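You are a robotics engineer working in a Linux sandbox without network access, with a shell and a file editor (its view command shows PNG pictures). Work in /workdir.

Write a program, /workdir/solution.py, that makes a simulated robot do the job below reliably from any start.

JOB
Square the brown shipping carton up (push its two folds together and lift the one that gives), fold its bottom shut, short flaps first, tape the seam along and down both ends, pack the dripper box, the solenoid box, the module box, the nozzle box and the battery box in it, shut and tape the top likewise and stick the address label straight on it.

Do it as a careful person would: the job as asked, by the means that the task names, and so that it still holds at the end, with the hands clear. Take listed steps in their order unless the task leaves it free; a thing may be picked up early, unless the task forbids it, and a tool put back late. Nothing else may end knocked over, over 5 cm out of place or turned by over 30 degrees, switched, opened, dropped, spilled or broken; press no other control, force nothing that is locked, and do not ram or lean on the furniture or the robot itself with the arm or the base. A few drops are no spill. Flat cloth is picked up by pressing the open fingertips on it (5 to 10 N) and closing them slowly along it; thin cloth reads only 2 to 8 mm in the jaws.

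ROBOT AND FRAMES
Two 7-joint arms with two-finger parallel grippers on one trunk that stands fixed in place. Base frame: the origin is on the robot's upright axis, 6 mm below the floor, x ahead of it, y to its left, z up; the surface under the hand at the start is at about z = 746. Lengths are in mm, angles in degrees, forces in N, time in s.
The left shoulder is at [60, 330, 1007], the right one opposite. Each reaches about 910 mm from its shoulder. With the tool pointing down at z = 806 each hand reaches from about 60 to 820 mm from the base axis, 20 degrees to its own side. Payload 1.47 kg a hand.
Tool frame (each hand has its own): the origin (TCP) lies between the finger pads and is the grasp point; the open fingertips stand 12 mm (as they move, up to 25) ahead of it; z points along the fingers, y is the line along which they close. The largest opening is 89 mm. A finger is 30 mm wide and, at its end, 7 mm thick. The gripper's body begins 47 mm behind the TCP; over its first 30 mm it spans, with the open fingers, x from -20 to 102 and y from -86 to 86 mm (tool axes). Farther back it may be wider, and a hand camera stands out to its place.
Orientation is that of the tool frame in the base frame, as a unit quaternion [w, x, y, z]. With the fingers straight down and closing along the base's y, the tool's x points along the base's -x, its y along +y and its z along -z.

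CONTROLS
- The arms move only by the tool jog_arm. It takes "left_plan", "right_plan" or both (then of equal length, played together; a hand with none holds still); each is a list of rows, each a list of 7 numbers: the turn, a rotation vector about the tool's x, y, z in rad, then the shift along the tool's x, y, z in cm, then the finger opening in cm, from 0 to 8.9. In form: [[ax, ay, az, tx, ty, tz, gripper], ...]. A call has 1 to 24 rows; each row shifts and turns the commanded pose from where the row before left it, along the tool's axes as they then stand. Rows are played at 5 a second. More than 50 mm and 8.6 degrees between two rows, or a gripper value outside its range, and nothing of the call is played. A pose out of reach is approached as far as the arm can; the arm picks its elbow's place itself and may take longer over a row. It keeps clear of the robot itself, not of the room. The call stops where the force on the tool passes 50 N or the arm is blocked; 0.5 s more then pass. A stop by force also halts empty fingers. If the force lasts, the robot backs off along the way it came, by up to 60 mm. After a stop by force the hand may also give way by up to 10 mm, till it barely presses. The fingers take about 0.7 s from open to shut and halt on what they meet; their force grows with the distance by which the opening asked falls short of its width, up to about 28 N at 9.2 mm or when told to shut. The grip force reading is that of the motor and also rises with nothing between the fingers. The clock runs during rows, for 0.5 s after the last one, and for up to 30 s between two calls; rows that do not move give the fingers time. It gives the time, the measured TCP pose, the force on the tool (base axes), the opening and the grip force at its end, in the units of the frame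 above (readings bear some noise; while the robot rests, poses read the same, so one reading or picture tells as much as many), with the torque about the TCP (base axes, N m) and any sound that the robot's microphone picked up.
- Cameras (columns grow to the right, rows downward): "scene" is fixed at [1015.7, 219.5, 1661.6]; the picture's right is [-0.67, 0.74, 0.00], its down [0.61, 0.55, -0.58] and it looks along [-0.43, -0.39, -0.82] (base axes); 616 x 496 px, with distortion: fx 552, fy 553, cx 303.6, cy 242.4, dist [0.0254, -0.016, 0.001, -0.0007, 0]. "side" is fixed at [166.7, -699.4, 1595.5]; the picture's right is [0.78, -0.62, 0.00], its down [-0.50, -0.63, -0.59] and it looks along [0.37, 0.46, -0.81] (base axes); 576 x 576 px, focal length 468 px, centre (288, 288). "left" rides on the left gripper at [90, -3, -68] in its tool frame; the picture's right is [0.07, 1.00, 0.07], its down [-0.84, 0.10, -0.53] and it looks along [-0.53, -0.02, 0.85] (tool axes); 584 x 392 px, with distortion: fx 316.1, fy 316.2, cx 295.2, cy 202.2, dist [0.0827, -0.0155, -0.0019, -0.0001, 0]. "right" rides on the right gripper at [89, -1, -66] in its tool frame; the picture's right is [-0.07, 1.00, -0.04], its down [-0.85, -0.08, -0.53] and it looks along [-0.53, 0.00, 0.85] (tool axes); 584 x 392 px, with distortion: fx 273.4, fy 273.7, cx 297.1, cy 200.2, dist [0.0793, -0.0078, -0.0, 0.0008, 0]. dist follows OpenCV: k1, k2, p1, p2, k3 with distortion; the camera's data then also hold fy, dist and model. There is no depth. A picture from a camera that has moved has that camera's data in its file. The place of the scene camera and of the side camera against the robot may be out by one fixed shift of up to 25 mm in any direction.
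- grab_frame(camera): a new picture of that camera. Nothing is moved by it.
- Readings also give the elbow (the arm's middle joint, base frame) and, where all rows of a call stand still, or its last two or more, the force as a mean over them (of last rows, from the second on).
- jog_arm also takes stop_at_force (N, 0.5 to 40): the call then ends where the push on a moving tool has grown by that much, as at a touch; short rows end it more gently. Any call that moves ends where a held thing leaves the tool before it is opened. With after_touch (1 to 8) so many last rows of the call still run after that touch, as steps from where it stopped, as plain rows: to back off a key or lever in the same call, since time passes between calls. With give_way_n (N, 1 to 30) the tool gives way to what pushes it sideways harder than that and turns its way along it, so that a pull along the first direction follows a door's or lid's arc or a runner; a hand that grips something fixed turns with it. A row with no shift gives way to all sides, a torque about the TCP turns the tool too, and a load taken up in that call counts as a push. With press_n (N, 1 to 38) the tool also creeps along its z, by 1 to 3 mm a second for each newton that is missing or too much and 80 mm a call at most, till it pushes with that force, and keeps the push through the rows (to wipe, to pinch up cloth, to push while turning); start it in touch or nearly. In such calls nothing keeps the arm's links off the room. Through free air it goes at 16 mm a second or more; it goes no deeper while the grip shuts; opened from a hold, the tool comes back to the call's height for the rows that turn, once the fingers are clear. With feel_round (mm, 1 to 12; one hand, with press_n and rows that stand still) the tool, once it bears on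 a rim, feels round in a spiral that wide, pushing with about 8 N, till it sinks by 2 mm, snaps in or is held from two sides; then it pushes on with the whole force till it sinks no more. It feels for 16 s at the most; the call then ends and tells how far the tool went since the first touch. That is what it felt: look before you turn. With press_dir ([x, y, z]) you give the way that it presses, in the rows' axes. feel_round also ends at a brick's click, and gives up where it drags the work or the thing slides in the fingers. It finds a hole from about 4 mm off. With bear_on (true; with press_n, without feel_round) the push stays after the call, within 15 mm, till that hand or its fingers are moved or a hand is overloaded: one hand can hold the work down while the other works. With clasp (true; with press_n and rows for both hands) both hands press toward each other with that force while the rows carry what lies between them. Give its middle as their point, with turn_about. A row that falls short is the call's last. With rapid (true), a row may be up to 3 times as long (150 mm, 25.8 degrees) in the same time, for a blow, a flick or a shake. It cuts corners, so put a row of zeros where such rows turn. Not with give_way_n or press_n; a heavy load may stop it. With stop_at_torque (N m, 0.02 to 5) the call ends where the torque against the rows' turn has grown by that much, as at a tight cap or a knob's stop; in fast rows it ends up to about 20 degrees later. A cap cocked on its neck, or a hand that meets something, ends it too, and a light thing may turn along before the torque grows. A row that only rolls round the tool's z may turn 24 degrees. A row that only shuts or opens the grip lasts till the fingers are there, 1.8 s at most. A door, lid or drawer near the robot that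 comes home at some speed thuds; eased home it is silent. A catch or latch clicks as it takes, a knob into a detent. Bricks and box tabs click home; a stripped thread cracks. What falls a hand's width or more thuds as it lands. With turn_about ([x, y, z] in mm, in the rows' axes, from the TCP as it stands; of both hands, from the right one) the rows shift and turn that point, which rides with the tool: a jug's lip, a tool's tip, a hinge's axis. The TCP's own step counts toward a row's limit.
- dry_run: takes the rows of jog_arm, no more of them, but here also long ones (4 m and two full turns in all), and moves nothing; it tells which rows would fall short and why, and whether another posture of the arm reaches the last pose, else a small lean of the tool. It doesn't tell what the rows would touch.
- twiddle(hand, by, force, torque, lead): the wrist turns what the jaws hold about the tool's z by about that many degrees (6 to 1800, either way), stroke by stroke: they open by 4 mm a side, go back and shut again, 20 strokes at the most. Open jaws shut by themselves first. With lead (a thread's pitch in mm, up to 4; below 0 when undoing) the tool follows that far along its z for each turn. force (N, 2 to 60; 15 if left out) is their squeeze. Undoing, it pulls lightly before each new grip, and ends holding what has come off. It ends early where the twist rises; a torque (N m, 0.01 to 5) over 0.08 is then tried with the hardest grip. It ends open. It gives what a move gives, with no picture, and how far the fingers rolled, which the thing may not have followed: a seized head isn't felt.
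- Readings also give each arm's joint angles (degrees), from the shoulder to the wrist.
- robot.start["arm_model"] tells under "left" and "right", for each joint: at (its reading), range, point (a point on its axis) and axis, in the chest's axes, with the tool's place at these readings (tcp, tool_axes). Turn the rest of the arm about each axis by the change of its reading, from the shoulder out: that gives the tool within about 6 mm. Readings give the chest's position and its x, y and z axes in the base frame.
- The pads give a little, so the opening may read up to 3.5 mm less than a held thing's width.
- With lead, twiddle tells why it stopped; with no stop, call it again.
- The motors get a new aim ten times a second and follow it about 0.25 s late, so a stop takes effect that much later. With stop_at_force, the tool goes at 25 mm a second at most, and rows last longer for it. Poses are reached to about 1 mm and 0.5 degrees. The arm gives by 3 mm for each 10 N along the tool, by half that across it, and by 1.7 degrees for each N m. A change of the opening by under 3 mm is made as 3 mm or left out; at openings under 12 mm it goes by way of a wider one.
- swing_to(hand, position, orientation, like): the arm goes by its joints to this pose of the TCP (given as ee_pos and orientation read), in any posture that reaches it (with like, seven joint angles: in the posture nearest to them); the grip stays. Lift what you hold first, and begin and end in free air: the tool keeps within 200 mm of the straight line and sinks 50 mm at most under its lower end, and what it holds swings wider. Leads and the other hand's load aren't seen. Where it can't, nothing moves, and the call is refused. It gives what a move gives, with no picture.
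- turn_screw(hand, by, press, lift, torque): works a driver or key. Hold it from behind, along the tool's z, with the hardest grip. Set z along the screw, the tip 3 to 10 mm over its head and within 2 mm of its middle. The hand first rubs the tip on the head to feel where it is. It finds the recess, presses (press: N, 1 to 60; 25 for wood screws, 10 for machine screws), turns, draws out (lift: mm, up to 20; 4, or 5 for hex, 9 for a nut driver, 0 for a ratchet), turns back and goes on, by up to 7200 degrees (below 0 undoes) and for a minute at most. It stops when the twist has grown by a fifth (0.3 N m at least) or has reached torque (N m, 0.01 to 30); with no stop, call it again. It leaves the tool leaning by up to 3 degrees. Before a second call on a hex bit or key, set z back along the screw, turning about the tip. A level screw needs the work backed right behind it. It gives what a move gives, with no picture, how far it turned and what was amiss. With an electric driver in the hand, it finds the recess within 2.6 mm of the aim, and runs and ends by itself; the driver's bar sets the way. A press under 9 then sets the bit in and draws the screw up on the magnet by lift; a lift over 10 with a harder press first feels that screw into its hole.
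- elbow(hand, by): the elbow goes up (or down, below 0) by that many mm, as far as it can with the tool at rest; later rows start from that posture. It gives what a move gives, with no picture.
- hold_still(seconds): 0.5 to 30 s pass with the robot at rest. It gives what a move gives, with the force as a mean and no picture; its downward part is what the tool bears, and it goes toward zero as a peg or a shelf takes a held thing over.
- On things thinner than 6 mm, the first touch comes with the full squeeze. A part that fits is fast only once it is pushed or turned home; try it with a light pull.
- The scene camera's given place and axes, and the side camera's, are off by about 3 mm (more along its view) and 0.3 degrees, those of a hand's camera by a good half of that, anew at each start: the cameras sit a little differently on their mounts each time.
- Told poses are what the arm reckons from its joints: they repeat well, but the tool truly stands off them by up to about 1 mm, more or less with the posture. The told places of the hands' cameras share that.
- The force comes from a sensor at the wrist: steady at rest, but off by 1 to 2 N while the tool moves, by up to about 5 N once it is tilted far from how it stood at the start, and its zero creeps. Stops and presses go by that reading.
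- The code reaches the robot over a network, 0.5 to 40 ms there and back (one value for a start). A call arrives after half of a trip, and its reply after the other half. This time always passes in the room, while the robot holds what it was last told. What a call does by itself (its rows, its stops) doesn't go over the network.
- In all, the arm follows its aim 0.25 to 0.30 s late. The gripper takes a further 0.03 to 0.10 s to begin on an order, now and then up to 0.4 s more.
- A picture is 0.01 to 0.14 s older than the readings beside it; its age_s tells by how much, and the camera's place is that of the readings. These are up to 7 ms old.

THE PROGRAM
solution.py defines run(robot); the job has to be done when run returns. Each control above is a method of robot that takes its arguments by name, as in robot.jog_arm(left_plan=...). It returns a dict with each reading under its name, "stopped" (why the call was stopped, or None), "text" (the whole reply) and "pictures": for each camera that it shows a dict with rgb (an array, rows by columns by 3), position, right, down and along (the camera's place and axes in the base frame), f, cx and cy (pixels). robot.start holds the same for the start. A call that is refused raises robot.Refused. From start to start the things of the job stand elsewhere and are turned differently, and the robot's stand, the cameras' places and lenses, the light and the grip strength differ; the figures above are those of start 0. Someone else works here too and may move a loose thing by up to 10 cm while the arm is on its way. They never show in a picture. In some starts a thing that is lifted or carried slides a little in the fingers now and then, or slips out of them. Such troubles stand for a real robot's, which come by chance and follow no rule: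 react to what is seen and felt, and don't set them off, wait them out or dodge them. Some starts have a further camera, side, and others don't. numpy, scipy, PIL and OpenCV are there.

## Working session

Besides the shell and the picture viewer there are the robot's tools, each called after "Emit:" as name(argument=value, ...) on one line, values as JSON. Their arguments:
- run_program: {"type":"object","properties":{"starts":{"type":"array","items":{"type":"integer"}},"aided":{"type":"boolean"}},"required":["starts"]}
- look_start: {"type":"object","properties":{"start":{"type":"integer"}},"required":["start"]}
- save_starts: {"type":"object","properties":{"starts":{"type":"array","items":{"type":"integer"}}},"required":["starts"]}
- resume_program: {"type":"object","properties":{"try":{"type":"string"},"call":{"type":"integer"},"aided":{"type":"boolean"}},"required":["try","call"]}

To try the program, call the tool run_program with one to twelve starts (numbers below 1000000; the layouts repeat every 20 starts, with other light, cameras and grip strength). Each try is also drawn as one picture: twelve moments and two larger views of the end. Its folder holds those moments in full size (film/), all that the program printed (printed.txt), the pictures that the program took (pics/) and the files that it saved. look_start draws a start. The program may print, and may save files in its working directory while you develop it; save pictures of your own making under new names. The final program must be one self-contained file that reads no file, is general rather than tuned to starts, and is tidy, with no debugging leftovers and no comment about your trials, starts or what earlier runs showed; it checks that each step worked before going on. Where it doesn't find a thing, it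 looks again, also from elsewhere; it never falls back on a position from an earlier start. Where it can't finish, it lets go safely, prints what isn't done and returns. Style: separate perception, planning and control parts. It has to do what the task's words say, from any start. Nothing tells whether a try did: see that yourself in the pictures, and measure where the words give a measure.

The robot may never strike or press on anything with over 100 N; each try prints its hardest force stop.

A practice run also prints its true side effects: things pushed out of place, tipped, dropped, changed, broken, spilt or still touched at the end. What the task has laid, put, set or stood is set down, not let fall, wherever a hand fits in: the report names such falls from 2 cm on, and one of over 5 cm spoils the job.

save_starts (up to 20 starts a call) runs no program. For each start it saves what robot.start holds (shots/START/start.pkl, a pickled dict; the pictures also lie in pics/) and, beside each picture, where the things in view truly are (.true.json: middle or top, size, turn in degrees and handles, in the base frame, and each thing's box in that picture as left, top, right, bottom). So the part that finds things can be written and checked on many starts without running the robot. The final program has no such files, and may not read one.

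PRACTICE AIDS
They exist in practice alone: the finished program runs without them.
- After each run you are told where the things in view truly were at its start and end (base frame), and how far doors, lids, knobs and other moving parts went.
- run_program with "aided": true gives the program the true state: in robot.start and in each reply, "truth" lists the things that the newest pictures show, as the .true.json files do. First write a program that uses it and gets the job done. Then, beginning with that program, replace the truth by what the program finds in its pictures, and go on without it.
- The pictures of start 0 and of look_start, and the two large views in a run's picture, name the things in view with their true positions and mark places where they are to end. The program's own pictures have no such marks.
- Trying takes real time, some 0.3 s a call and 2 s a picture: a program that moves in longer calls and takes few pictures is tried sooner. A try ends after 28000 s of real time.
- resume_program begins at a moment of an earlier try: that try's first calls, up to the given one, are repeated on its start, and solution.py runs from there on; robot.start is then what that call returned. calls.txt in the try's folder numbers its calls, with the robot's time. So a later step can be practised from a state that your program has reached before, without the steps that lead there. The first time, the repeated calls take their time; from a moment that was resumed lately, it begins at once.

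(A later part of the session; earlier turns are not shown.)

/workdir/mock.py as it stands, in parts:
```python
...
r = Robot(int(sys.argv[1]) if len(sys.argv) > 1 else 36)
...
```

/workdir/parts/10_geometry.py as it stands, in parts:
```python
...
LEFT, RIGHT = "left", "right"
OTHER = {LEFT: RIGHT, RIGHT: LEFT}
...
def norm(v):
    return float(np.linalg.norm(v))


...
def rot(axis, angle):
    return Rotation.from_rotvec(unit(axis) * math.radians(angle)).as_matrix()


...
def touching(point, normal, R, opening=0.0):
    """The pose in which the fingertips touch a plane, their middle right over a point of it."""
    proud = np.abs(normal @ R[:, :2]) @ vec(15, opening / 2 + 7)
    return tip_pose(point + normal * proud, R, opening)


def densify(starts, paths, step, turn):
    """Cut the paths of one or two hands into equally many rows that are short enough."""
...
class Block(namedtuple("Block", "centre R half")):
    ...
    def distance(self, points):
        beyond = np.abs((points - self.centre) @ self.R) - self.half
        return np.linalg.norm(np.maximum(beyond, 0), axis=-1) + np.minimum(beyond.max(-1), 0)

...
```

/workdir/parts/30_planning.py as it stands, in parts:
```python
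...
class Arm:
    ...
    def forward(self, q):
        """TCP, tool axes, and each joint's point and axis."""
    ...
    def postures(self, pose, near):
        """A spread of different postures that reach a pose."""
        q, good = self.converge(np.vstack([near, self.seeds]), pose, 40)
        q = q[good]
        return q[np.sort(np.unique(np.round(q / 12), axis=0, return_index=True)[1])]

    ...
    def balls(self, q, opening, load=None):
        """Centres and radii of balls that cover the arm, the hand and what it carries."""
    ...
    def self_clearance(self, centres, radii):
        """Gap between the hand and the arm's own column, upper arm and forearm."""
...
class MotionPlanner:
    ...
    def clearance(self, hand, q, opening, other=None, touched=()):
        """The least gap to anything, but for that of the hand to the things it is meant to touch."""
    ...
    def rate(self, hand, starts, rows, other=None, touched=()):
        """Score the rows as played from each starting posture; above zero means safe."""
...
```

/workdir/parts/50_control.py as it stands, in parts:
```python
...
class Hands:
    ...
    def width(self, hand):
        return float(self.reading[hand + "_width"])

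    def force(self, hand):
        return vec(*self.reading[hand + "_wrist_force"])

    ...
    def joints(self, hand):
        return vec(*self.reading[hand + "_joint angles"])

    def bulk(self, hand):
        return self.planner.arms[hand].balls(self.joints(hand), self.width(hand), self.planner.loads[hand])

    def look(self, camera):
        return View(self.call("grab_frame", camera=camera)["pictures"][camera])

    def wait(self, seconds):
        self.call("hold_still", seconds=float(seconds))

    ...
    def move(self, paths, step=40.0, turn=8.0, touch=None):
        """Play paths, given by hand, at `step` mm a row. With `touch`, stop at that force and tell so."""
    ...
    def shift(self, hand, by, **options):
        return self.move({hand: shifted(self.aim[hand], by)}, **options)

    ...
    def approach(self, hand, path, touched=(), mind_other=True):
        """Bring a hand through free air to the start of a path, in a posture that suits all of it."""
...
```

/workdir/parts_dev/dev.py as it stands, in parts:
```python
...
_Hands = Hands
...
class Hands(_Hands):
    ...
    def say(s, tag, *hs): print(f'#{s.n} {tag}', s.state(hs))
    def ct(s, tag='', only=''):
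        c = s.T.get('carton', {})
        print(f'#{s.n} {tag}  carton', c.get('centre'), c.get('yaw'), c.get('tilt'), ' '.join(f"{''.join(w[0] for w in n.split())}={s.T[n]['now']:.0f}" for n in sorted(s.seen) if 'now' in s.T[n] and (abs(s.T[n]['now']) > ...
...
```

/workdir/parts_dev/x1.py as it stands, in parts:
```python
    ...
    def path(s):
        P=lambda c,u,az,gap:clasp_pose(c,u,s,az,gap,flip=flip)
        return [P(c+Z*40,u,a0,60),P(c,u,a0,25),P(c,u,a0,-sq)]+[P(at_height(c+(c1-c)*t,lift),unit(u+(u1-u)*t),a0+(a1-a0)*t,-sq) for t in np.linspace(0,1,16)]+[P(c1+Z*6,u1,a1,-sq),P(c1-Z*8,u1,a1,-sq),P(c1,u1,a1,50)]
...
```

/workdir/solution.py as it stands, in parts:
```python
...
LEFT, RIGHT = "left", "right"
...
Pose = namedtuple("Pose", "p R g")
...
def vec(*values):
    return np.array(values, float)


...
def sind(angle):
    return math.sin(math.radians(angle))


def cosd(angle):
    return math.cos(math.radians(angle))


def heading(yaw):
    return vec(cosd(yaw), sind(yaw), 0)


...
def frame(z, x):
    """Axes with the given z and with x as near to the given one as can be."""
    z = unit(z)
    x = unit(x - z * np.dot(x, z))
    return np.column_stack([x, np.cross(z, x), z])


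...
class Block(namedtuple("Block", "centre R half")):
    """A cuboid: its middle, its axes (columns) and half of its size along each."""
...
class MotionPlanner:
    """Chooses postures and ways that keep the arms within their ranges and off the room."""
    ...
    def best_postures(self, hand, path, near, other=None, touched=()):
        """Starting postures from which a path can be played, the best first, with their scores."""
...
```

Emit:
resume_program(try="017_start36", call=51, aided=true)

```text
start 36: the program ran to its end; ended at 150 s after 24 calls; force stops 0; side effects: none; picture: runs/019_start36/film.png
truly, at the start (base frame, mm): brown shipping carton middle [498.0, 73.0, 738.0], turned -96.0 degrees; dripper box middle [722.0, 221.0, 756.0], turned -41.0 degrees; brown shipping carton inside top [459.0, 77.0, 830.0], turned -96.0 degrees; solenoid box middle [326.0, 317.0, 758.0], turned -10.0 degrees; module box middle [300.0, 423.0, 753.0], turned 23.0 degrees; nozzle box middle [335.0, 224.0, 751.0], turned 76.0 degrees; battery box middle [548.0, 241.0, 747.0], turned 17.0 degrees; address label middle [627.0, 381.0, 811.0], turned -47.0 degrees; brown shipping carton back wall middle [480.0, -106.0, 748.0], turned to 178.0 degrees (shut 90.0, open 0.0); brown shipping carton left wall middle [500.0, 93.0, 745.0], turned to 2.0 degrees (shut 90.0, open 0.0); brown shipping carton back bottom flap middle [389.0, -96.0, 748.0], turned to 0.0 degrees (shut 90.0, open 0.0); brown shipping carton left bottom flap middle [413.0, 102.0, 745.0], turned to 0.0 degrees (shut 90.0, open 0.0); brown shipping carton front bottom flap middle [408.0, 83.0, 738.0], turned to 0.0 degrees (shut 90.0, open 0.0); brown shipping carton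 right wall middle [478.0, -126.0, 741.0], turned to 2.0 degrees (shut 90.0, open 0.0); brown shipping carton right bottom flap middle [391.0, -117.0, 741.0], turned to -0.0 degrees (shut 90.0, open 0.0); brown shipping carton back top flap middle [571.0, -115.0, 748.0], turned to 0.0 degrees (shut 90.0, open 0.0)
truly, at the end (base frame, mm): brown shipping carton middle [447.0, -42.0, 873.0], turned -90.0 degrees; dripper box middle [722.0, 221.0, 756.0], turned -41.0 degrees; solenoid box middle [326.0, 317.0, 758.0], turned -10.0 degrees; module box middle [300.0, 423.0, 753.0], turned 23.0 degrees; nozzle box middle [429.0, 390.0, 751.0], turned 0.0 degrees; battery box middle [449.0, 470.0, 747.0], turned 0.0 degrees; address label middle [627.0, 381.0, 811.0], turned -47.0 degrees; brown shipping carton right bottom flap middle [539.0, -110.0, 926.0], turned to 75.3 degrees (shut 90.0, open 0.0); brown shipping carton left bottom flap middle [538.0, 25.0, 925.0], turned to 76.9 degrees (shut 90.0, open 0.0); brown shipping carton left wall middle [539.0, 70.0, 873.0], turned to 89.6 degrees (shut 90.0, open 0.0); brown shipping carton right wall middle [539.0, -154.0, 873.0], turned to 89.6 degrees (shut 90.0, open 0.0); brown shipping carton front bottom flap middle [447.0, -42.0, 964.0], turned to 0.3 degrees (shut 90.0, open 0.0); brown shipping carton back bottom flap middle [631.0, -42.0, 964.0], turned to 0.0 degrees (shut 90.0, open 0.0); brown shipping carton back wall middle [631.0, -42.0, 873.0], turned to 90.4 degrees (shut 90.0, open 0.0); brown shipping carton left top flap middle [539.0, 70.0, 785.0], turned to -0.0 degrees (shut 90.0, open 0.0); brown shipping carton right top flap middle [539.0, -154.0, 785.0], turned to 0.0 degrees (shut 90.0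, open 0.0)
truly, parts that move: brown shipping carton back wall turns from 90 (shut) to 0 (open) degrees: 178 at the start, 90 to 178 on the way, 90.4 at the end; brown shipping carton left wall turns from 90 (shut) to 0 (open) degrees: 2 at the start, 2 to 90 on the way, 89.6 at the end; brown shipping carton back bottom flap turns from 90 (shut) to 0 (open) degrees: 0 at the start, 0 to 0.1 on the way, 0 at the end; brown shipping carton left bottom flap turns from 90 (shut) to 0 (open) degrees: 0 at the start, 0 to 127.2 on the way, 76.9 at the end; brown shipping carton front bottom flap turns from 90 (shut) to 0 (open) degrees: 0 at the start, 0 to 0.3 on the way, 0.3 at the end; brown shipping carton right wall turns from 90 (shut) to 0 (open) degrees: 2 at the start, 2 to 90 on the way, 89.6 at the end; brown shipping carton right bottom flap turns from 90 (shut) to 0 (open) degrees: -0 at the start, -0 to 124.6 on the way, 75.3 at the end; brown shipping carton back top flap turns from 90 (shut) to 0 (open) degrees: 0 at the start, 0 to 0 on the way, 0 at the end
[-36.6   5.3  54.7 101.8  10.4  70.8 104.7]
[  1.1   0.3   5.2 104.6  15.6  74.   92. ]
#59 at 40 | l [538.8  49.  992.1] e[-0.2  1.1  0.6] a0 F[-0.3  4.6  1.2] w0.0 | r [ 539.4 -129.2  992.3] e[ 0.4 -1.3  0.8] a0 F[ 0.2 -4.5  0.2] w0.0
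#60   carton [448.0, -42.0, 873.0] -90.0 90 lbf=37 lw=90 rbf=40 rw=90
#61 at 90 | l [539.2  17.9 948. ] e[ 0.2 -0.5  3.4] a0 F[-0.2  3.9  4.2] w0.0 | r [539.8 -98.3 948.2] e[0.8 0.1 3.6] a0 F[-0.1 -2.9  3.9] w0.0
#62   carton [448.0, -42.0, 873.0] -90.0 90 lbf=84 lw=90 rbf=84 rw=90
#63 at -10 | l [538.3 104.5 995.3] e[-0.7 -1.   0.4] a0 F[-0.3  0.4  0.4] w0.0 | r [ 538.3 -184.7  995.4] e[-0.7  0.8  0.5] a0 F[ 0.1  0.  -0.5] w0.0
#64   carton [447.0, -42.0, 873.0] -90.0 90 lbf=42 lw=90 rbf=42 rw=90
#65 at 130 | l [538.4  20.6 914.7] e[-0.6 -2.6  3.6] a0 F[ 0.7 -0.2  4.3] w0.0 | r [ 538.6 -101.1  913.9] e[-0.4  2.1  2.8] a0 F[0.8 0.2 3.8] w0.0
#66   carton [447.0, -42.0, 873.0] -90.0 90 lbf=126 lw=90 rbf=124 rw=90
#67 at 10 | l [ 538.4   82.3 1001.2] e[-0.6 -1.   0.7] a0 F[0.  0.3 0.4] w0.0 | r [ 537.9 -163.  1001.6] e[-1.1  0.3  1.1] a0 F[ 0.1 -0.1 -0.6] w0.0
#68   carton [447.0, -42.0, 873.0] -90.0 90 lbf=66 lw=90 rbf=64 rw=90
#69 at 130 | l [538.3  20.7 913.6] e[-0.7 -2.5  2.5] a0 F[-0.1 -0.1  4.2] w0.0 | r [ 538.  -101.8  913.5] e[-1.   1.4  2.4] a0 F[0.7 0.5 3. ] w0.0
#70   carton [447.0, -42.0, 873.0] -90.0 90 lbf=127 lw=90 rbf=124 rw=90
#71 held | l [538.4  20.7 913.2] e[-0.6 -2.5  2.1] a0 F[ 0.1 -0.1  4. ] w0.0 | r [ 537.9 -101.9  913.4] e[-1.1  1.3  2.3] a0 F[0.9 0.2 3. ] w0.0
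#72 at 10 | l [ 538.1   82.6 1000.9] e[-0.9 -0.7  0.4] a0 F[0.3 0.2 0.1] w0.0 | r [ 538.1 -162.8 1001.4] e[-0.9  0.5  0.9] a0 F[ 0.2 -0.1 -0.7] w0.0
#73   carton [447.0, -42.0, 873.0] -90.0 90 lbf=77 lw=90 rbf=75 rw=90
#75   carton [447.0, -42.0, 873.0] -90.0 90 lbf=77 lw=90 rbf=75 rw=90
#75 end, real 51s cpu 1s
```

```bash
cd /workdir
cat > lib.py <<'E'
import glob, pickle
exec(''.join(open(f).read() for f in sorted(glob.glob('/workdir/parts/*.py'))))
np.set_printoptions(precision=1, suppress=True, linewidth=200)
def start(k): return pickle.load(open(f'/workdir/shots/{k}/start.pkl','rb'))
E
cat > /tmp/g.py <<'E'
import sys; sys.path.insert(0,'/workdir')
from lib import *
P=MotionPlanner(start(16)); zt=740
P.obstacles['bench']=Block(vec(0,0,zt-500),np.eye(3),vec(2000,2000,500))
def gp(roller,d,e,sx,lean):
    a=-d*cosd(e)-Z*sind(e); b=-Z*cosd(e)+d*sind(e); z=np.cross(a,b)
    return Pose(roller-195*a-37*b,frame(z*cosd(lean)+a*sind(lean),a*sx),0)
for lean in (0,30):
  for sx in (1,-1):
    print('lean',lean,'sx',sx)
    for cx,cy in ((450,-100),(450,0),(450,100),(550,-100),(550,0),(550,100),(620,0)):
        row=[]
        for yaw in (30,15,0,-15,-30,-45,-60,-75,-90,-105):
            d=-heading(yaw); sc=[]
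            for h in (185,95):
                c=vec(cx,cy,zt+h)
                W=[(-150,-45,85),(-126,-45,85),(-126,12,85),(60,12,85),(126,12,45),(126,-50,40),(140,-50,75)]
                q,s=P.best_postures(RIGHT,[gp(c+d*x+Z*z,d,e,sx,lean) for x,z,e in W],np.zeros(7))
                sc.append(s.max() if len(s) else -1)
            row.append('%3d/%3d'%tuple(sc))
        print(cx,'%4d'%cy,' '.join(row))
E
python3 /tmp/g.py
```

```text
lean 0 sx 1
450 -100  34/ 35  18/ 15  -1/ -1  -1/ -1   1/ -1  15/ -1  12/ -1  17/ -1  12/  1   3/ -1
450    0  24/ 25   7/  9   2/  2   7/  7   4/ -1   2/ -1  -1/ -1  16/  5  22/ 16  22/ 19
450  100  -1/ -1  19/ 21  25/ 22  -1/ -1   3/ -1   2/ -1   1/ -1  39/ 34  22/ 19  -1/ -1
550 -100  -1/ -1  -1/  3  14/ 16  11/ 12  12/ 14   2/ -1  12/ -1  12/ -1  18/  8  28/ 24
550    0  -1/ -1  -1/ -1  24/ 25  29/ 24  -1/ -1   7/ -1   4/ -1   7/ -1  39/ 38  10/  9
550  100  -1/ -1  -1/ -1  27/ 26  20/ 22  -1/ -1   9/ -1  -1/ -1  22/ 17  -1/ -1  -1/ -1
620    0  -1/ -1  -1/ -1  -1/ -1  34/ 36   7/  9  -1/ -1  -1/ -1   2/ -1  34/ 30  -1/ -1
lean 0 sx -1
450 -100  34/ 35   5/  6  -1/ -1  -1/ -1   1/ -1  16/ -1  12/ -1   6/ -1  13/  1   2/ -1
450    0  23/ 24   1/ -1  -1/ -1   4/  4   5/ -1   2/ -1   7/ -1  17/  4  21/ 15  22/ 19
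450  100  -1/ -1  10/ 11  10/  5  -1/ -1   3/ -1   0/ -1   6/ -1  25/ 18  21/ 20  -1/ -1
550 -100  -1/ -1  -1/  3   6/  7   2/  1   1/ -1   2/ -1  14/ -1  11/ -1  16/  7  30/ 22
550    0  -1/ -1  -1/ -1  16/ 16  10/  3  -1/ -1   7/ -1   3/ -1   8/ -1  38/ 23  10/  7
550  100  -1/ -1  -1/ -1  26/ 29   1/ -1  -1/ -1  -1/ -1  -1/ -1  22/ 16  -1/ -1  -1/ -1
620    0  -1/ -1  -1/ -1  -1/ -1  18/ 20  -1/ -1   1/ -1   3/ -1   4/ -1  32/ 26  -1/ -1
lean 30 sx 1
450 -100  27/ 17  -1/ -1  -1/ -1  -1/ -1  16/  9  -1/ -1  13/ 13  34/ 24  24/ 20  23/  8
450    0  12/  3  -1/ -1   6/ -1  13/  4  -1/ -1  -1/ -1  -1/ 12  32/ 27  14/ 19  -1/ -1
450  100  -1/  3  17/ 12  10/ -1  -1/ -1  -1/ -1  32/ 23  35/ 32  -1/  7  -1/ -1  -1/ -1
550 -100  -1/ -1  -1/  9  -1/ -1  14/  8  15/  8   0/ 29  26/ 27  38/ 27  36/ 34  -1/ -1
550    0  -1/ -1  -1/ -1  21/ 15  12/ -1  -1/ 16   1/ -1  18/ 33  36/ 36  -1/ -1  -1/ -1
550  100  -1/ -1  -1/ -1  13/ 19  13/ -1  -1/ 19  26/ 15  37/ 37  -1/ -1  -1/ -1  -1/ -1
620    0  -1/ -1  -1/ -1  -1/ -1  22/  0  -1/ -1   0/ 28  35/ 29  33/ 37  -1/ -1  -1/ -1
lean 30 sx -1
450 -100  17/  6  -1/ -1  -1/ -1  -1/ -1  18/ 15  -1/ -1  13/ 13  32/ 27  24/ 19  23/  9
450    0   6/ -1  -1/ -1   8/ -1  22/ 14  -1/ -1  -1/ -1  30/ 19  32/ 25  13/ 18  -1/ -1
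450  100  -1/  3  16/ 13  17/ -1  -1/ -1  -1/ -1  20/ 34  25/ 28  -1/  1  -1/ -1  -1/ -1
550 -100  -1/ -1  -1/  2  -1/ -1  14/  5  27/ 21  45/ 39  43/ 36  32/ 34  36/ 35  -1/ -1
550    0  -1/ -1  -1/ -1  19/  6  28/ 25  44/ 19  46/ 22  36/ 33  32/ 34  -1/ -1  -1/ -1
550  100  -1/ -1  -1/ -1  13/  1  24/ 20  24/ 40  37/ 38  35/ 37  -1/ -1  -1/ -1  -1/ -1
620    0  -1/ -1  -1/ -1  -1/ -1  13/ 18  39/ 27  38/ 37  37/ 38  33/ 36  -1/ -1  -1/ -1
```

```bash
cd /workdir && cat >> parts_dev/dev.py <<'E'
def handgap(b):
    (c,r),(d,s)=b.bulk(LEFT),b.bulk(RIGHT)
    return round((np.linalg.norm(c[:,None]-d,axis=-1)-r[:,None]-s).min())
E
cat > parts_dev/x3.py <<'E'
def main(b):
    c,u,n=vec(539,-42,873),-Y,X
    b.planner.obstacles['carton']=Block(c,np.eye(3),vec(95,115,137))
    def lp(s,a,r=58,off=0):
        w=-s*n
        H=c+w*92+Z*46; d=Z*cosd(a)-w*sind(a); m=w*cosd(a)+Z*sind(a)
        return touching(H+d*r+m*(2+off),m,frame(-Z-s*u*.35-w*.3,-Y))
    S={LEFT:-1,RIGHT:1}
    for h,s in S.items(): b.shift(h,s*u*60+Z*80)
    for h,s in S.items():
        b.approach(h,[lp(s,0,125,40),lp(s,0,58,15)]+[lp(s,a) for a in range(0,91,10)],['carton'],mind_other=False); print(b.joints(h),handgap(b))
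    b.move({h:lp(s,0,58,15) for h,s in S.items()})
    def go(a0,a1): b.move({h:[lp(s,a) for a in np.linspace(a0,a1,1+int(abs(a1-a0)/10))] for h,s in S.items()}); b.say(f'at {a1} gap {handgap(b)}',LEFT,RIGHT); b.look('side'); b.look('scene'); b.seen=list(b.T); b.ct()
    go(0,94); go(94,20)
    go(20,94); b.wait(30); go(94,30)
    go(30,94); b.wait(30); go(94,30); go(30,94)
E
./b x3 019_start36 75 && python3 mock.py | cut -c1-100
```

```text
Traceback (most recent call last):
  File "/workdir/solution.py", line 557, in run
    try: main(b)
         ~~~~^^^
  File "/workdir/solution.py", line 573, in main
    b.approach(h,[lp(s,0,125,40),lp(s,0,58,15)]+[lp(s,a) for a in range(0,91,10)],['carton'],mind_ot
    ~~~~~~~~~~^^^^^^^^^^^^^^^^^^^^^^^^^^^^^^^^^^^^^^^^^^^^^^^^^^^^^^^^^^^^^^^^^^^^^^^^^^^^^^^^^^^^^^
  File "/workdir/solution.py", line 471, in approach
    raise Failed(f"the {hand} arm finds no clear way to {np.round(path[0].p)}")
<run_path>.Failed: the left arm finds no clear way to [ 688.  -34. 1066.]

#77 end, real 0s cpu 1s
```

```bash
cd /workdir && cat >> parts_dev/dev.py <<'E'
def why(P,hand,path,touched=(),other=None,top=3):
    arm=P.arms[hand]; st=arm.postures(path[0],np.zeros(7)); rows=densify({hand:path[0]},{hand:path},30,7)[hand]
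    if not len(st): print('why: first pose unreachable',path[0].p); return
    sc,tr=P.rate(hand,st,rows,other,touched)
    for i in np.argsort(-sc)[:top]:
        q=tr[i]; c,r=arm.balls(q,rows[-1].g,P.loads[hand]); o={}
        for n,bl in P.obstacles.items():
            k=7 if n in touched else None; g=bl.distance(c[:,:k])-r[:k]
            if g.min()<20: o[n]=(round(g.min()),)+tuple(int(x) for x in np.unravel_index(g.argmin(),g.shape))
        if other is not None: o['other']=round((np.linalg.norm(c[:,:,None]-other[0],axis=-1)-r[:,None]-other[1]).min())
        sl=np.minimum(q-arm.limits[:,0],arm.limits[:,1]-q); err=np.linalg.norm(arm.forward(q)[0]-[x.p for x in rows],axis=1)
        print('why',round(sc[i]),q[0].round(),'self',round(arm.self_clearance(c,r).min()),o,'slack',round(sl.min()),'J',sl.min(0).argmin()+1,'jump',round(np.abs(np.diff(q,axis=0)).max(initial=0)),'bend',round(q[:,3].min()),'lost',int((err>3).argmax()),'/',len(rows))
_ap=_Hands.approach
def _approach(s,hand,path,touched=(),mind_other=True):
    try: return _ap(s,hand,path,touched,mind_other)
    except Failed as e:
        if 'no clear way' in str(e):
            print('now',s.joints(hand),s.planner.clearance(hand,s.joints(hand),s.width(hand),s.bulk(OTHER[hand])))
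            why(s.planner,hand,[path] if isinstance(path,Pose) else path,touched,s.bulk(OTHER[hand]) if mind_other else None)
            why(s.planner,hand,[path] if isinstance(path,Pose) else path[:1],(),s.bulk(OTHER[hand]),1)
        raise
Hands.approach=_approach
E
./b x3 019_start36 75 && python3 mock.py | cut -c1-200 | head -5; sed -i 's/-w\*.3,-Y/-w*.1,-Y/; s/lp(s,0,125,40)/lp(s,0,110,25)/' parts_dev/x3.py;  ./b x3 019_start36 75 && python3 mock.py | cut -c1-100 | head -8
```

```text
now [-39.1   5.2  56.9  97.   10.2  75.8 105.3] 77.06169405457827
why: first pose unreachable [ 687.8  -34.2 1066.3]
why: first pose unreachable [ 687.8  -34.2 1066.3]
Traceback (most recent call last):
  File "/workdir/solution.py", line 557, in run
now [-39.1   5.2  56.9  97.   10.2  75.8 105.3] 77.06169405457827
why: first pose unreachable [ 667.8  -33.9 1052.1]
why: first pose unreachable [ 667.8  -33.9 1052.1]
Traceback (most recent call last):
  File "/workdir/solution.py", line 557, in run
    try: main(b)
         ~~~~^^^
  File "/workdir/solution.py", line 595, in main
```

```bash
cd /workdir && cat > /tmp/g.py <<'E'
import sys; sys.path.insert(0,'/workdir')
from lib import *
P=MotionPlanner(start(16)); zt=740
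P.obstacles['bench']=Block(vec(0,0,zt-500),np.eye(3),vec(2000,2000,500))
for z in (770,850,950,1000,1050,1100):
    row=[]
    for t in (-20,0,20,45,70,90):
        ok=[r for r in range(120,980,20) if len(P.best_postures(RIGHT,[Pose(vec(60+r,-330,z),rot(Y,-t)@frame(-Z,X),0)],np.zeros(7),None,['bench'])[1])]
        row.append('%d: %d-%d'%(t,min(ok),max(ok)))
    print(z,' | '.join(row))
E
python3 /tmp/g.py
```

```text
770 -20: 120-620 | 0: 160-720 | 20: 220-800 | 45: 320-860 | 70: 380-860 | 90: 400-860
850 -20: 120-620 | 0: 160-700 | 20: 200-800 | 45: 320-860 | 70: 580-880 | 90: 400-880
950 -20: 120-600 | 0: 140-680 | 20: 180-780 | 45: 240-860 | 70: 380-900 | 90: 400-880
1000 -20: 120-580 | 0: 120-660 | 20: 160-760 | 45: 220-860 | 70: 360-900 | 90: 760-880
1050 -20: 120-540 | 0: 120-640 | 20: 120-740 | 45: 180-840 | 70: 260-900 | 90: 400-880
1100 -20: 120-520 | 0: 120-620 | 20: 120-720 | 45: 120-820 | 70: 180-880 | 90: 360-880
```

```bash
cd /workdir
cat > parts_dev/x3.py <<'E'
def main(b):
    c,u,n=vec(539,-42,873),-Y,X
    b.planner.obstacles['carton']=Block(c,np.eye(3),vec(95,115,137))
    def lp(s,a,r=None,off=0):
        w=s*n; r=r or 72-a*.15
        H=c+w*92+Z*46; d=Z*cosd(a)-w*sind(a); m=w*cosd(a)+Z*sind(a)
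        return touching(H+d*r+m*(2+off),m,frame(-Z-s*u*.45+n*(.3-.2*s),-Y))
    S={LEFT:-1,RIGHT:1}
    for h,s in S.items(): b.shift(h,s*u*60+Z*80)
    for h,s in S.items():
        b.approach(h,[lp(s,0,115,15),lp(s,0,72,10)]+[lp(s,a) for a in range(0,91,10)],['carton'],mind_other=False); print(b.joints(h),handgap(b))
    b.move({h:lp(s,0,72,10) for h,s in S.items()})
    def go(a0,a1): b.move({h:[lp(s,a) for a in np.linspace(a0,a1,1+int(abs(a1-a0)/10))] for h,s in S.items()}); b.say(f'at {a1} gap {handgap(b)}',LEFT,RIGHT); b.look('side'); b.look('scene'); b.seen=list(b.T); b.ct()
    go(0,94); go(94,20)
    go(20,94); b.wait(30); go(94,30)
    go(30,94); b.wait(30); go(94,30); go(30,94)
E
./b x3 019_start36 75 && python3 mock.py | cut -c1-100 | head
```

```text
[  6.7 -21.7  37.3 133.3  20.9  31.3 -63.9] 170
[ 10.8  25.4  10.4  75.   17.9  67.3 103.4] 134
#83 at 94 gap 30 | l [495.3 -32.8 945.7] e[0. 0. 0.] a0 F[0. 0. 0.] w0.0 | r [569.5 -51.2 946.4] e[-
#85   carton [447.0, -42.0, 873.0] -90.0 90 lbf=77 lw=90 rbf=75 rw=90
#86 at 20 gap 92 | l [ 450.2  -32.8 1007.9] e[0. 0. 0.] a0 F[0. 0. 0.] w0.0 | r [ 613.9  -51.4 1010.
#88   carton [447.0, -42.0, 873.0] -90.0 90 lbf=77 lw=90 rbf=75 rw=90
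#89 at 94 gap 30 | l [495.3 -32.8 945.7] e[0. 0. 0.] a0 F[0. 0. 0.] w0.0 | r [569.5 -51.2 946.4] e[-
#91   carton [447.0, -42.0, 873.0] -90.0 90 lbf=77 lw=90 rbf=75 rw=90
#93 at 30 gap 73 | l [ 461.4  -32.8 1003.1] e[0. 0. 0.] a0 F[0. 0. 0.] w0.0 | r [ 603.6  -51.4 1006.
#95   carton [447.0, -42.0, 873.0] -90.0 90 lbf=77 lw=90 rbf=75 rw=90
```

Emit:
resume_program(try="019_start36", call=75, aided=true)

```text
start 36: the program ran to its end; ended at 162 s after 8 calls; force stops 1, the hardest at 78 N; side effects: pk carton front bottom is still touched; pk carton back bottom is still touched; picture: runs/020_start36/film.png
truly, at the start (base frame, mm): brown shipping carton middle [498.0, 73.0, 738.0], turned -96.0 degrees; dripper box middle [722.0, 221.0, 756.0], turned -41.0 degrees; brown shipping carton inside top [459.0, 77.0, 830.0], turned -96.0 degrees; solenoid box middle [326.0, 317.0, 758.0], turned -10.0 degrees; module box middle [300.0, 423.0, 753.0], turned 23.0 degrees; nozzle box middle [335.0, 224.0, 751.0], turned 76.0 degrees; battery box middle [548.0, 241.0, 747.0], turned 17.0 degrees; address label middle [627.0, 381.0, 811.0], turned -47.0 degrees; brown shipping carton back wall middle [480.0, -106.0, 748.0], turned to 178.0 degrees (shut 90.0, open 0.0); brown shipping carton left wall middle [500.0, 93.0, 745.0], turned to 2.0 degrees (shut 90.0, open 0.0); brown shipping carton back bottom flap middle [389.0, -96.0, 748.0], turned to 0.0 degrees (shut 90.0, open 0.0); brown shipping carton left bottom flap middle [413.0, 102.0, 745.0], turned to 0.0 degrees (shut 90.0, open 0.0); brown shipping carton front bottom flap middle [408.0, 83.0, 738.0], turned to 0.0 degrees (shut 90.0, open 0.0); brown shipping carton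 right wall middle [478.0, -126.0, 741.0], turned to 2.0 degrees (shut 90.0, open 0.0); brown shipping carton right bottom flap middle [391.0, -117.0, 741.0], turned to -0.0 degrees (shut 90.0, open 0.0); brown shipping carton back top flap middle [571.0, -115.0, 748.0], turned to 0.0 degrees (shut 90.0, open 0.0)
truly, at the end (base frame, mm): brown shipping carton middle [448.0, -48.0, 873.0], turned -95.0 degrees; dripper box middle [722.0, 221.0, 756.0], turned -41.0 degrees; brown shipping carton inside top [540.0, -56.0, 913.0], turned -95.0 degrees; solenoid box middle [326.0, 317.0, 758.0], turned -10.0 degrees; module box middle [300.0, 423.0, 753.0], turned 23.0 degrees; nozzle box middle [429.0, 390.0, 751.0], turned 0.0 degrees; battery box middle [449.0, 470.0, 747.0], turned 0.0 degrees; address label middle [627.0, 381.0, 811.0], turned -47.0 degrees; brown shipping carton front bottom flap middle [455.0, -49.0, 964.0], turned to 8.6 degrees (shut 90.0, open 0.0); brown shipping carton back bottom flap middle [624.0, -64.0, 964.0], turned to 9.1 degrees (shut 90.0, open 0.0); brown shipping carton right bottom flap middle [534.0, -124.0, 926.0], turned to 75.4 degrees (shut 90.0, open 0.0); brown shipping carton back wall middle [631.0, -64.0, 874.0], turned to 90.0 degrees (shut 90.0, open 0.0); brown shipping carton left bottom flap middle [546.0, 11.0, 925.0], turned to 76.8 degrees (shut 90.0, open 0.0); brown shipping carton right wall middle [530.0, -168.0, 873.0], turned to 90.0 degrees (shut 90.0, open 0.0); brown shipping carton left wall middle [550.0, 55.0, 873.0], turned to 90.0 degrees (shut 90.0, open 0.0); brown shipping carton front top flap middle [449.0, -48.0, 781.0], turned to -0.2 degrees (shut 90.0, open 0.0)
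truly, parts that move: brown shipping carton back wall turns from 90 (shut) to 0 (open) degrees: 178 at the start, 90 to 178 on the way, 90 at the end; brown shipping carton left wall turns from 90 (shut) to 0 (open) degrees: 2 at the start, 2 to 90 on the way, 90 at the end; brown shipping carton back bottom flap turns from 90 (shut) to 0 (open) degrees: 0 at the start, 0 to 9.1 on the way, 9.1 at the end; brown shipping carton left bottom flap turns from 90 (shut) to 0 (open) degrees: 0 at the start, 0 to 127.2 on the way, 76.8 at the end; brown shipping carton front bottom flap turns from 90 (shut) to 0 (open) degrees: 0 at the start, 0 to 8.6 on the way, 8.6 at the end; brown shipping carton right wall turns from 90 (shut) to 0 (open) degrees: 2 at the start, 2 to 90 on the way, 90 at the end; brown shipping carton right bottom flap turns from 90 (shut) to 0 (open) degrees: -0 at the start, -0 to 124.6 on the way, 75.4 at the end; brown shipping carton back top flap turns from 90 (shut) to 0 (open) degrees: 0 at the start, 0 to 0 on the way, 0 at the end
[  7.3 -21.4  36.9 133.3  20.4  31.1 -63.8] 170
[ 11.3  26.1   9.8  73.6  17.7  68.3 103.7] 133
#83 {'stopped': 'stopped in row 6 (left hand): the force on the tool passed its limit at 78 N (the readings are from after the stop); the commanded pose is now the measured one'}
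Traceback (most recent call last):
  File "solution.py", line 557, in run
    try: main(b)
         ~~~~^^^
  File "solution.py", line 598, in main
    go(0,94); go(94,20)
    ~~^^^^^^
  File "solution.py", line 597, in go
    def go(a0,a1): b.move({h:[lp(s,a) for a in np.linspace(a0,a1,1+int(abs(a1-a0)/10))] for h,s in S.items()}); b.say(f'at {a1} gap {handgap(b)}',LEFT,RIGHT); b.look('side'); b.look('scene'); b.seen=list(b.T); b.ct()
                   ~~~~~~^^^^^^^^^^^^^^^^^^^^^^^^^^^^^^^^^^^^^^^^^^^^^^^^^^^^^^^^^^^^^^^^^^^^^^^^^^^^^^^^^^^^^
  File "solution.py", line 416, in move
    raise (Slipped if "left the tool" in trouble else Failed)(trouble)
<run_path>.Failed: stopped in row 6 (left hand): the force on the tool passed its limit at 78 N (the readings are from after the stop); the commanded pose is now the measured one

#83 end, real 11s cpu 1s
```

```bash
cd /workdir
cat > parts_dev/x2.py <<'E'
def main(b):
    c,u,n=vec(539,-42,873),-Y,X
    def sp(s,a,r=60,off=0,t=15):
        H=c+s*u*112+Z*42; d=Z*cosd(a)-s*u*sind(a); m=s*u*cosd(a)+Z*sind(a)
        return touching(H+d*r+m*(2+off),m,frame(-Z*cosd(t)-s*u*sind(t),s*u))
    S={LEFT:-1,RIGHT:1}
    def go(a0,a1,**k): b.move({h:[sp(s,a) for a in np.linspace(a0,a1,2+int(abs(a1-a0)/10))] for h,s in S.items()},**k); b.look('side'); b.ct(f'at {a1} {b.force(LEFT)} {b.force(RIGHT)}')
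    go(130,155,touch=4); go(140,60)
    for i in range(4):
        go(60,139); b.wait(15); go(139,70)
E
./b x2 019_start36 71 && python3 mock.py | cut -c1-100 | head -3
```

```text
#73 at 155 [0. 0. 0.] [0. 0. 0.]  carton [447.0, -42.0, 873.0] -90.0 90 
#75 at 60 [0. 0. 0.] [0. 0. 0.]  carton [447.0, -42.0, 873.0] -90.0 90 
#77 at 139 [0. 0. 0.] [0. 0. 0.]  carton [447.0, -42.0, 873.0] -90.0 90 
```

Emit:
resume_program(try="019_start36", call=71, aided=true)

```text
start 36: the program ran to its end; ended at 223 s after 24 calls; force stops 0; side effects: none; picture: runs/021_start36/film.png
truly, at the start (base frame, mm): brown shipping carton middle [498.0, 73.0, 738.0], turned -96.0 degrees; dripper box middle [722.0, 221.0, 756.0], turned -41.0 degrees; brown shipping carton inside top [459.0, 77.0, 830.0], turned -96.0 degrees; solenoid box middle [326.0, 317.0, 758.0], turned -10.0 degrees; module box middle [300.0, 423.0, 753.0], turned 23.0 degrees; nozzle box middle [335.0, 224.0, 751.0], turned 76.0 degrees; battery box middle [548.0, 241.0, 747.0], turned 17.0 degrees; address label middle [627.0, 381.0, 811.0], turned -47.0 degrees; brown shipping carton back wall middle [480.0, -106.0, 748.0], turned to 178.0 degrees (shut 90.0, open 0.0); brown shipping carton left wall middle [500.0, 93.0, 745.0], turned to 2.0 degrees (shut 90.0, open 0.0); brown shipping carton back bottom flap middle [389.0, -96.0, 748.0], turned to 0.0 degrees (shut 90.0, open 0.0); brown shipping carton left bottom flap middle [413.0, 102.0, 745.0], turned to 0.0 degrees (shut 90.0, open 0.0); brown shipping carton front bottom flap middle [408.0, 83.0, 738.0], turned to 0.0 degrees (shut 90.0, open 0.0); brown shipping carton right wall middle [478.0, -126.0, 741.0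], turned to 2.0 degrees (shut 90.0, open 0.0); brown shipping carton right bottom flap middle [391.0, -117.0, 741.0], turned to -0.0 degrees (shut 90.0, open 0.0); brown shipping carton back top flap middle [571.0, -115.0, 748.0], turned to 0.0 degrees (shut 90.0, open 0.0)
truly, at the end (base frame, mm): brown shipping carton middle [443.0, -37.0, 873.0], turned -91.0 degrees; dripper box middle [722.0, 221.0, 756.0], turned -41.0 degrees; solenoid box middle [326.0, 317.0, 758.0], turned -10.0 degrees; module box middle [300.0, 423.0, 753.0], turned 23.0 degrees; nozzle box middle [429.0, 390.0, 751.0], turned 0.0 degrees; battery box middle [449.0, 470.0, 747.0], turned 0.0 degrees; address label middle [627.0, 381.0, 811.0], turned -47.0 degrees; brown shipping carton right bottom flap middle [533.0, -105.0, 920.0], turned to 82.4 degrees (shut 90.0, open 0.0); brown shipping carton left bottom flap middle [535.0, 28.0, 919.0], turned to 83.6 degrees (shut 90.0, open 0.0); brown shipping carton right wall middle [533.0, -150.0, 873.0], turned to 89.9 degrees (shut 90.0, open 0.0); brown shipping carton back bottom flap middle [626.0, -40.0, 964.0], turned to -0.0 degrees (shut 90.0, open 0.0); brown shipping carton left wall middle [536.0, 73.0, 873.0], turned to 89.9 degrees (shut 90.0, open 0.0); brown shipping carton front bottom flap middle [443.0, -37.0, 964.0], turned to 0.3 degrees (shut 90.0, open 0.0); brown shipping carton back wall middle [626.0, -40.0, 873.0], turned to 90.1 degrees (shut 90.0, open 0.0); brown shipping carton right top flap middle [533.0, -150.0, 785.0], turned to -0.0 degrees (shut 90.0, open 0.0); brown shipping carton left top flap middle [536.0, 73.0, 785.0], turned to 0.0 degrees (shut 90.0, open 0.0)
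truly, parts that move: brown shipping carton back wall turns from 90 (shut) to 0 (open) degrees: 178 at the start, 89.6 to 178 on the way, 90.1 at the end; brown shipping carton left wall turns from 90 (shut) to 0 (open) degrees: 2 at the start, 2 to 90.4 on the way, 89.9 at the end; brown shipping carton back bottom flap turns from 90 (shut) to 0 (open) degrees: 0 at the start, 0 to 0.1 on the way, -0 at the end; brown shipping carton left bottom flap turns from 90 (shut) to 0 (open) degrees: 0 at the start, 0 to 133.4 on the way, 83.6 at the end; brown shipping carton front bottom flap turns from 90 (shut) to 0 (open) degrees: 0 at the start, 0 to 0.3 on the way, 0.3 at the end; brown shipping carton right wall turns from 90 (shut) to 0 (open) degrees: 2 at the start, 2 to 90.4 on the way, 89.9 at the end; brown shipping carton right bottom flap turns from 90 (shut) to 0 (open) degrees: -0 at the start, -0 to 138 on the way, 82.4 at the end; brown shipping carton back top flap turns from 90 (shut) to 0 (open) degrees: 0 at the start, 0 to 0.3 on the way, 0.3 at the end
#73 at 155 [-0.5  2.   0.7] [ 1.  -1.3 -0.6]  carton [446.0, -42.0, 873.0] -90.0 90 lbf=133 lw=90 rbf=132 rw=90
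#75 at 60 [-0.4  0.8 -0.2] [ 0.2 -0.3 -0.6]  carton [444.0, -37.0, 873.0] -91.0 90 lbf=84 lw=90 rbf=82 rw=90
#77 at 139 [ 0.9 -1.1  2.4] [-0.2  1.2  2.5]  carton [444.0, -37.0, 873.0] -91.0 90 lbf=132 lw=90 rbf=138 rw=90
#80 at 70 [0.  0.5 0. ] [ 0.1 -0.1 -0.7]  carton [444.0, -37.0, 873.0] -91.0 90 lbf=84 lw=90 rbf=82 rw=90
#82 at 139 [-0.2 -1.   2. ] [0.2 0.9 2.5]  carton [444.0, -37.0, 873.0] -91.0 90 lbf=132 lw=90 rbf=138 rw=90
#85 at 70 [ 0.2  0.3 -0.2] [ 0.   0.3 -1. ]  carton [444.0, -37.0, 873.0] -91.0 90 lbf=84 lw=90 rbf=82 rw=90
#87 at 139 [ 0.3 -0.1  2.7] [0.1 1.1 2.3]  carton [443.0, -37.0, 873.0] -91.0 90 lbf=132 lw=90 rbf=138 rw=90
#90 at 70 [0.3 0.7 0.3] [ 0.  -0.1 -0.5]  carton [443.0, -37.0, 873.0] -91.0 90 lbf=84 lw=90 rbf=82 rw=90
#92 at 139 [ 0.7 -0.3  2.4] [0.3 1.1 2. ]  carton [443.0, -37.0, 873.0] -91.0 90 lbf=133 lw=90 rbf=138 rw=90
#95 at 70 [ 0.   0.2 -0.1] [ 0.5  0.  -0.5]  carton [443.0, -37.0, 873.0] -91.0 90 lbf=84 lw=90 rbf=82 rw=90
#95 end, real 98s cpu 1s
```

```bash
cd /workdir
cat > parts_dev/x3.py <<'E'
def main(b):
    c,u=vec(534.5,-38.5,873),heading(-90.8); n=np.cross(Z,u)
    b.planner.obstacles['carton']=Block(c,np.eye(3),vec(95,115,137))
    def lp(s,a,r=None,off=0):
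        w=s*n; r=r or 72-a*.15
        H=c+w*92+Z*46; d=Z*cosd(a)-w*sind(a); m=w*cosd(a)+Z*sind(a)
        return touching(H+d*r+m*(2+off),m,frame(-Z-s*u*.45+n*(.3-.2*s),-Y))
    S={LEFT:-1,RIGHT:1}
    for h,s in S.items(): b.shift(h,s*u*100+Z*130)
    for h,s in S.items():
        b.approach(h,[lp(s,0,115,15),lp(s,0,72,10)]+[lp(s,a) for a in range(0,91,10)],['carton'],mind_other=False); print(b.joints(h),handgap(b))
    b.move({h:lp(s,0,72,10) for h,s in S.items()})
    def go(a0,a1):
        t=b.move({h:[lp(s,a) for a in np.linspace(a0,a1,2+int(abs(a1-a0)/10))] for h,s in S.items()},touch=10); b.look('side'); b.ct(f'at {a1} {t} {b.force(LEFT)} {b.force(RIGHT)}'); return t
    for a in range(0,40,5):
        if go(a,a+5): b.look('left'); b.look('right'); return
    go(40,94); b.look('left'); go(94,20); go(20,94); b.wait(10); go(94,30); go(30,94)
E
./b x3 021_start36 95 && python3 mock.py | cut -c1-100 | head -4
```

```text
[  8.1 -22.9  35.8 134.5  22.3  31.7 -65.2] 161
[ 12.1  24.8   9.5  75.8  17.5  66.8 103.9] 135
#104 at 5 False [0. 0. 0.] [0. 0. 0.]  carton [443.0, -37.0, 873.0] -91.0 90 
#106 at 10 False [0. 0. 0.] [0. 0. 0.]  carton [443.0, -37.0, 873.0] -91.0 90 
```

Emit:
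resume_program(try="021_start36", call=95, aided=true)

```text
start 36: the program ran to its end; ended at 273 s after 34 calls; force stops 0; side effects: pk carton back bottom is still touched; pk carton front bottom is still touched; picture: runs/022_start36/film.png
truly, at the start (base frame, mm): brown shipping carton middle [498.0, 73.0, 738.0], turned -96.0 degrees; dripper box middle [722.0, 221.0, 756.0], turned -41.0 degrees; brown shipping carton inside top [459.0, 77.0, 830.0], turned -96.0 degrees; solenoid box middle [326.0, 317.0, 758.0], turned -10.0 degrees; module box middle [300.0, 423.0, 753.0], turned 23.0 degrees; nozzle box middle [335.0, 224.0, 751.0], turned 76.0 degrees; battery box middle [548.0, 241.0, 747.0], turned 17.0 degrees; address label middle [627.0, 381.0, 811.0], turned -47.0 degrees; brown shipping carton back wall middle [480.0, -106.0, 748.0], turned to 178.0 degrees (shut 90.0, open 0.0); brown shipping carton left wall middle [500.0, 93.0, 745.0], turned to 2.0 degrees (shut 90.0, open 0.0); brown shipping carton back bottom flap middle [389.0, -96.0, 748.0], turned to 0.0 degrees (shut 90.0, open 0.0); brown shipping carton left bottom flap middle [413.0, 102.0, 745.0], turned to 0.0 degrees (shut 90.0, open 0.0); brown shipping carton front bottom flap middle [408.0, 83.0, 738.0], turned to 0.0 degrees (shut 90.0, open 0.0); brown shipping carton right wall middle [478.0, -126.0, 741.0], turned to 2.0 degrees (shut 90.0, open 0.0); brown shipping carton right bottom flap middle [391.0, -117.0, 741.0], turned to -0.0 degrees (shut 90.0, open 0.0); brown shipping carton back top flap middle [571.0, -115.0, 748.0], turned to 0.0 degrees (shut 90.0, open 0.0)
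truly, at the end (base frame, mm): brown shipping carton middle [442.0, -37.0, 873.0], turned -91.0 degrees; dripper box middle [722.0, 221.0, 756.0], turned -41.0 degrees; brown shipping carton inside top [533.0, -39.0, 912.0], turned -91.0 degrees; solenoid box middle [326.0, 317.0, 758.0], turned -10.0 degrees; module box middle [300.0, 423.0, 753.0], turned 23.0 degrees; nozzle box middle [429.0, 390.0, 751.0], turned 0.0 degrees; battery box middle [449.0, 470.0, 747.0], turned 0.0 degrees; address label middle [627.0, 381.0, 811.0], turned -47.0 degrees; brown shipping carton front bottom flap middle [487.0, -38.0, 920.0], turned to 88.5 degrees (shut 90.0, open 0.0); brown shipping carton back bottom flap middle [580.0, -40.0, 918.0], turned to 90.3 degrees (shut 90.0, open 0.0); brown shipping carton right bottom flap middle [532.0, -105.0, 914.0], turned to 90.0 degrees (shut 90.0, open 0.0); brown shipping carton left bottom flap middle [535.0, 27.0, 914.0], turned to 90.0 degrees (shut 90.0, open 0.0); brown shipping carton back wall middle [625.0, -42.0, 873.0], turned to 90.1 degrees (shut 90.0, open 0.0); brown shipping carton right wall middle [531.0, -151.0, 873.0], turned to 89.9 degrees (shut 90.0, open 0.0); brown shipping carton left wall middle [536.0, 73.0, 873.0], turned to 89.9 degrees (shut 90.0, open 0.0); brown shipping carton front top flap middle [443.0, -37.0, 781.0], turned to 1.4 degrees (shut 90.0, open 0.0)
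truly, parts that move: brown shipping carton back wall turns from 90 (shut) to 0 (open) degrees: 178 at the start, 89.5 to 178 on the way, 90.1 at the end; brown shipping carton left wall turns from 90 (shut) to 0 (open) degrees: 2 at the start, 2 to 90.5 on the way, 89.9 at the end; brown shipping carton back bottom flap turns from 90 (shut) to 0 (open) degrees: 0 at the start, 0 to 90.3 on the way, 90.3 at the end; brown shipping carton left bottom flap turns from 90 (shut) to 0 (open) degrees: 0 at the start, 0 to 133.4 on the way, 90 at the end; brown shipping carton front bottom flap turns from 90 (shut) to 0 (open) degrees: 0 at the start, 0 to 88.6 on the way, 88.5 at the end; brown shipping carton right wall turns from 90 (shut) to 0 (open) degrees: 2 at the start, 2 to 90.5 on the way, 89.9 at the end; brown shipping carton right bottom flap turns from 90 (shut) to 0 (open) degrees: -0 at the start, -0 to 138 on the way, 90 at the end; brown shipping carton back top flap turns from 90 (shut) to 0 (open) degrees: 0 at the start, 0 to 1.4 on the way, 1.4 at the end
[  8.1 -22.9  35.7 134.5  22.4  31.7 -65.2] 161
[ 12.5  25.1   9.2  75.   17.4  67.5 104. ] 135
#103 at 5 False [-1.3  0.4 -0.3] [ 3.3 -0.7 -1.2]  carton [439.0, -37.0, 873.0] -91.0 90 bbf=6 fbf=6 lbf=84 lw=90 rbf=82 rw=90
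#105 at 10 False [-2.7  0.3 -0.7] [ 4.3 -0.5 -1. ]  carton [439.0, -37.0, 873.0] -92.0 90 bbf=10 fbf=10 lbf=84 lw=90 rbf=82 rw=90
#107 at 15 False [-4.2  1.2  1.1] [ 6.1 -0.9 -0.9]  carton [440.0, -38.0, 873.0] -92.0 90 bbf=14 fbf=13 lbf=84 lw=90 rbf=82 rw=90
#109 at 20 False [-5.   0.   0.9] [ 6.3 -1.1 -1.3]  carton [441.0, -38.0, 873.0] -91.0 90 bbf=19 fbf=17 lbf=84 lw=90 rbf=83 rw=90
#111 at 25 False [-10.1   2.3   3.6] [11.7 -1.8 -0.3]  carton [441.0, -38.0, 873.0] -92.0 90 bbf=21 fbf=20 lbf=84 lw=90 rbf=83 rw=90
#113 at 30 False [-14.1   3.6   6.8] [16.1 -2.   0.5]  carton [441.0, -39.0, 873.0] -92.0 90 bbf=22 fbf=22 lbf=84 lw=90 rbf=84 rw=90
#115 at 35 False [-17.3   3.3   8.7] [19.1 -2.2 -0.1]  carton [441.0, -39.0, 873.0] -92.0 90 bbf=25 fbf=26 lbf=84 lw=90 rbf=84 rw=90
#117 at 40 False [-3.7  1.9  2.4] [ 4.2 -1.6  1.1]  carton [442.0, -37.0, 873.0] -91.0 90 bbf=36 fbf=36 lbf=86 lw=90 rbf=86 rw=90
#119 at 94 False [ 2.1 -0.3  4.4] [-0.7 -0.6  4.1]  carton [442.0, -37.0, 873.0] -91.0 90 bbf=89 fbf=86 lbf=90 lw=90 rbf=90 rw=90
#122 at 20 False [ 0.9  0.7 -0.2] [ 0.7 -0.2 -0.7]  carton [441.0, -37.0, 873.0] -91.0 90 bbf=45 fbf=44 lbf=87 lw=90 rbf=87 rw=90
#124 at 94 False [ 3.  -0.2  4.2] [-0.4 -0.1  4.4]  carton [442.0, -37.0, 873.0] -91.0 90 bbf=90 fbf=88 lbf=90 lw=90 rbf=90 rw=90
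#127 at 30 False [ 1.   0.3 -0.5] [ 0.6 -0.5 -0.6]  carton [442.0, -37.0, 873.0] -91.0 90 bbf=53 fbf=52 lbf=88 lw=90 rbf=88 rw=90
#129 at 94 False [1.9 0.7 3.8] [0.2 0.3 3.9]  carton [442.0, -37.0, 873.0] -91.0 90 bbf=90 fbf=88 lbf=90 lw=90 rbf=90 rw=90
#129 end, real 59s cpu 1s
```

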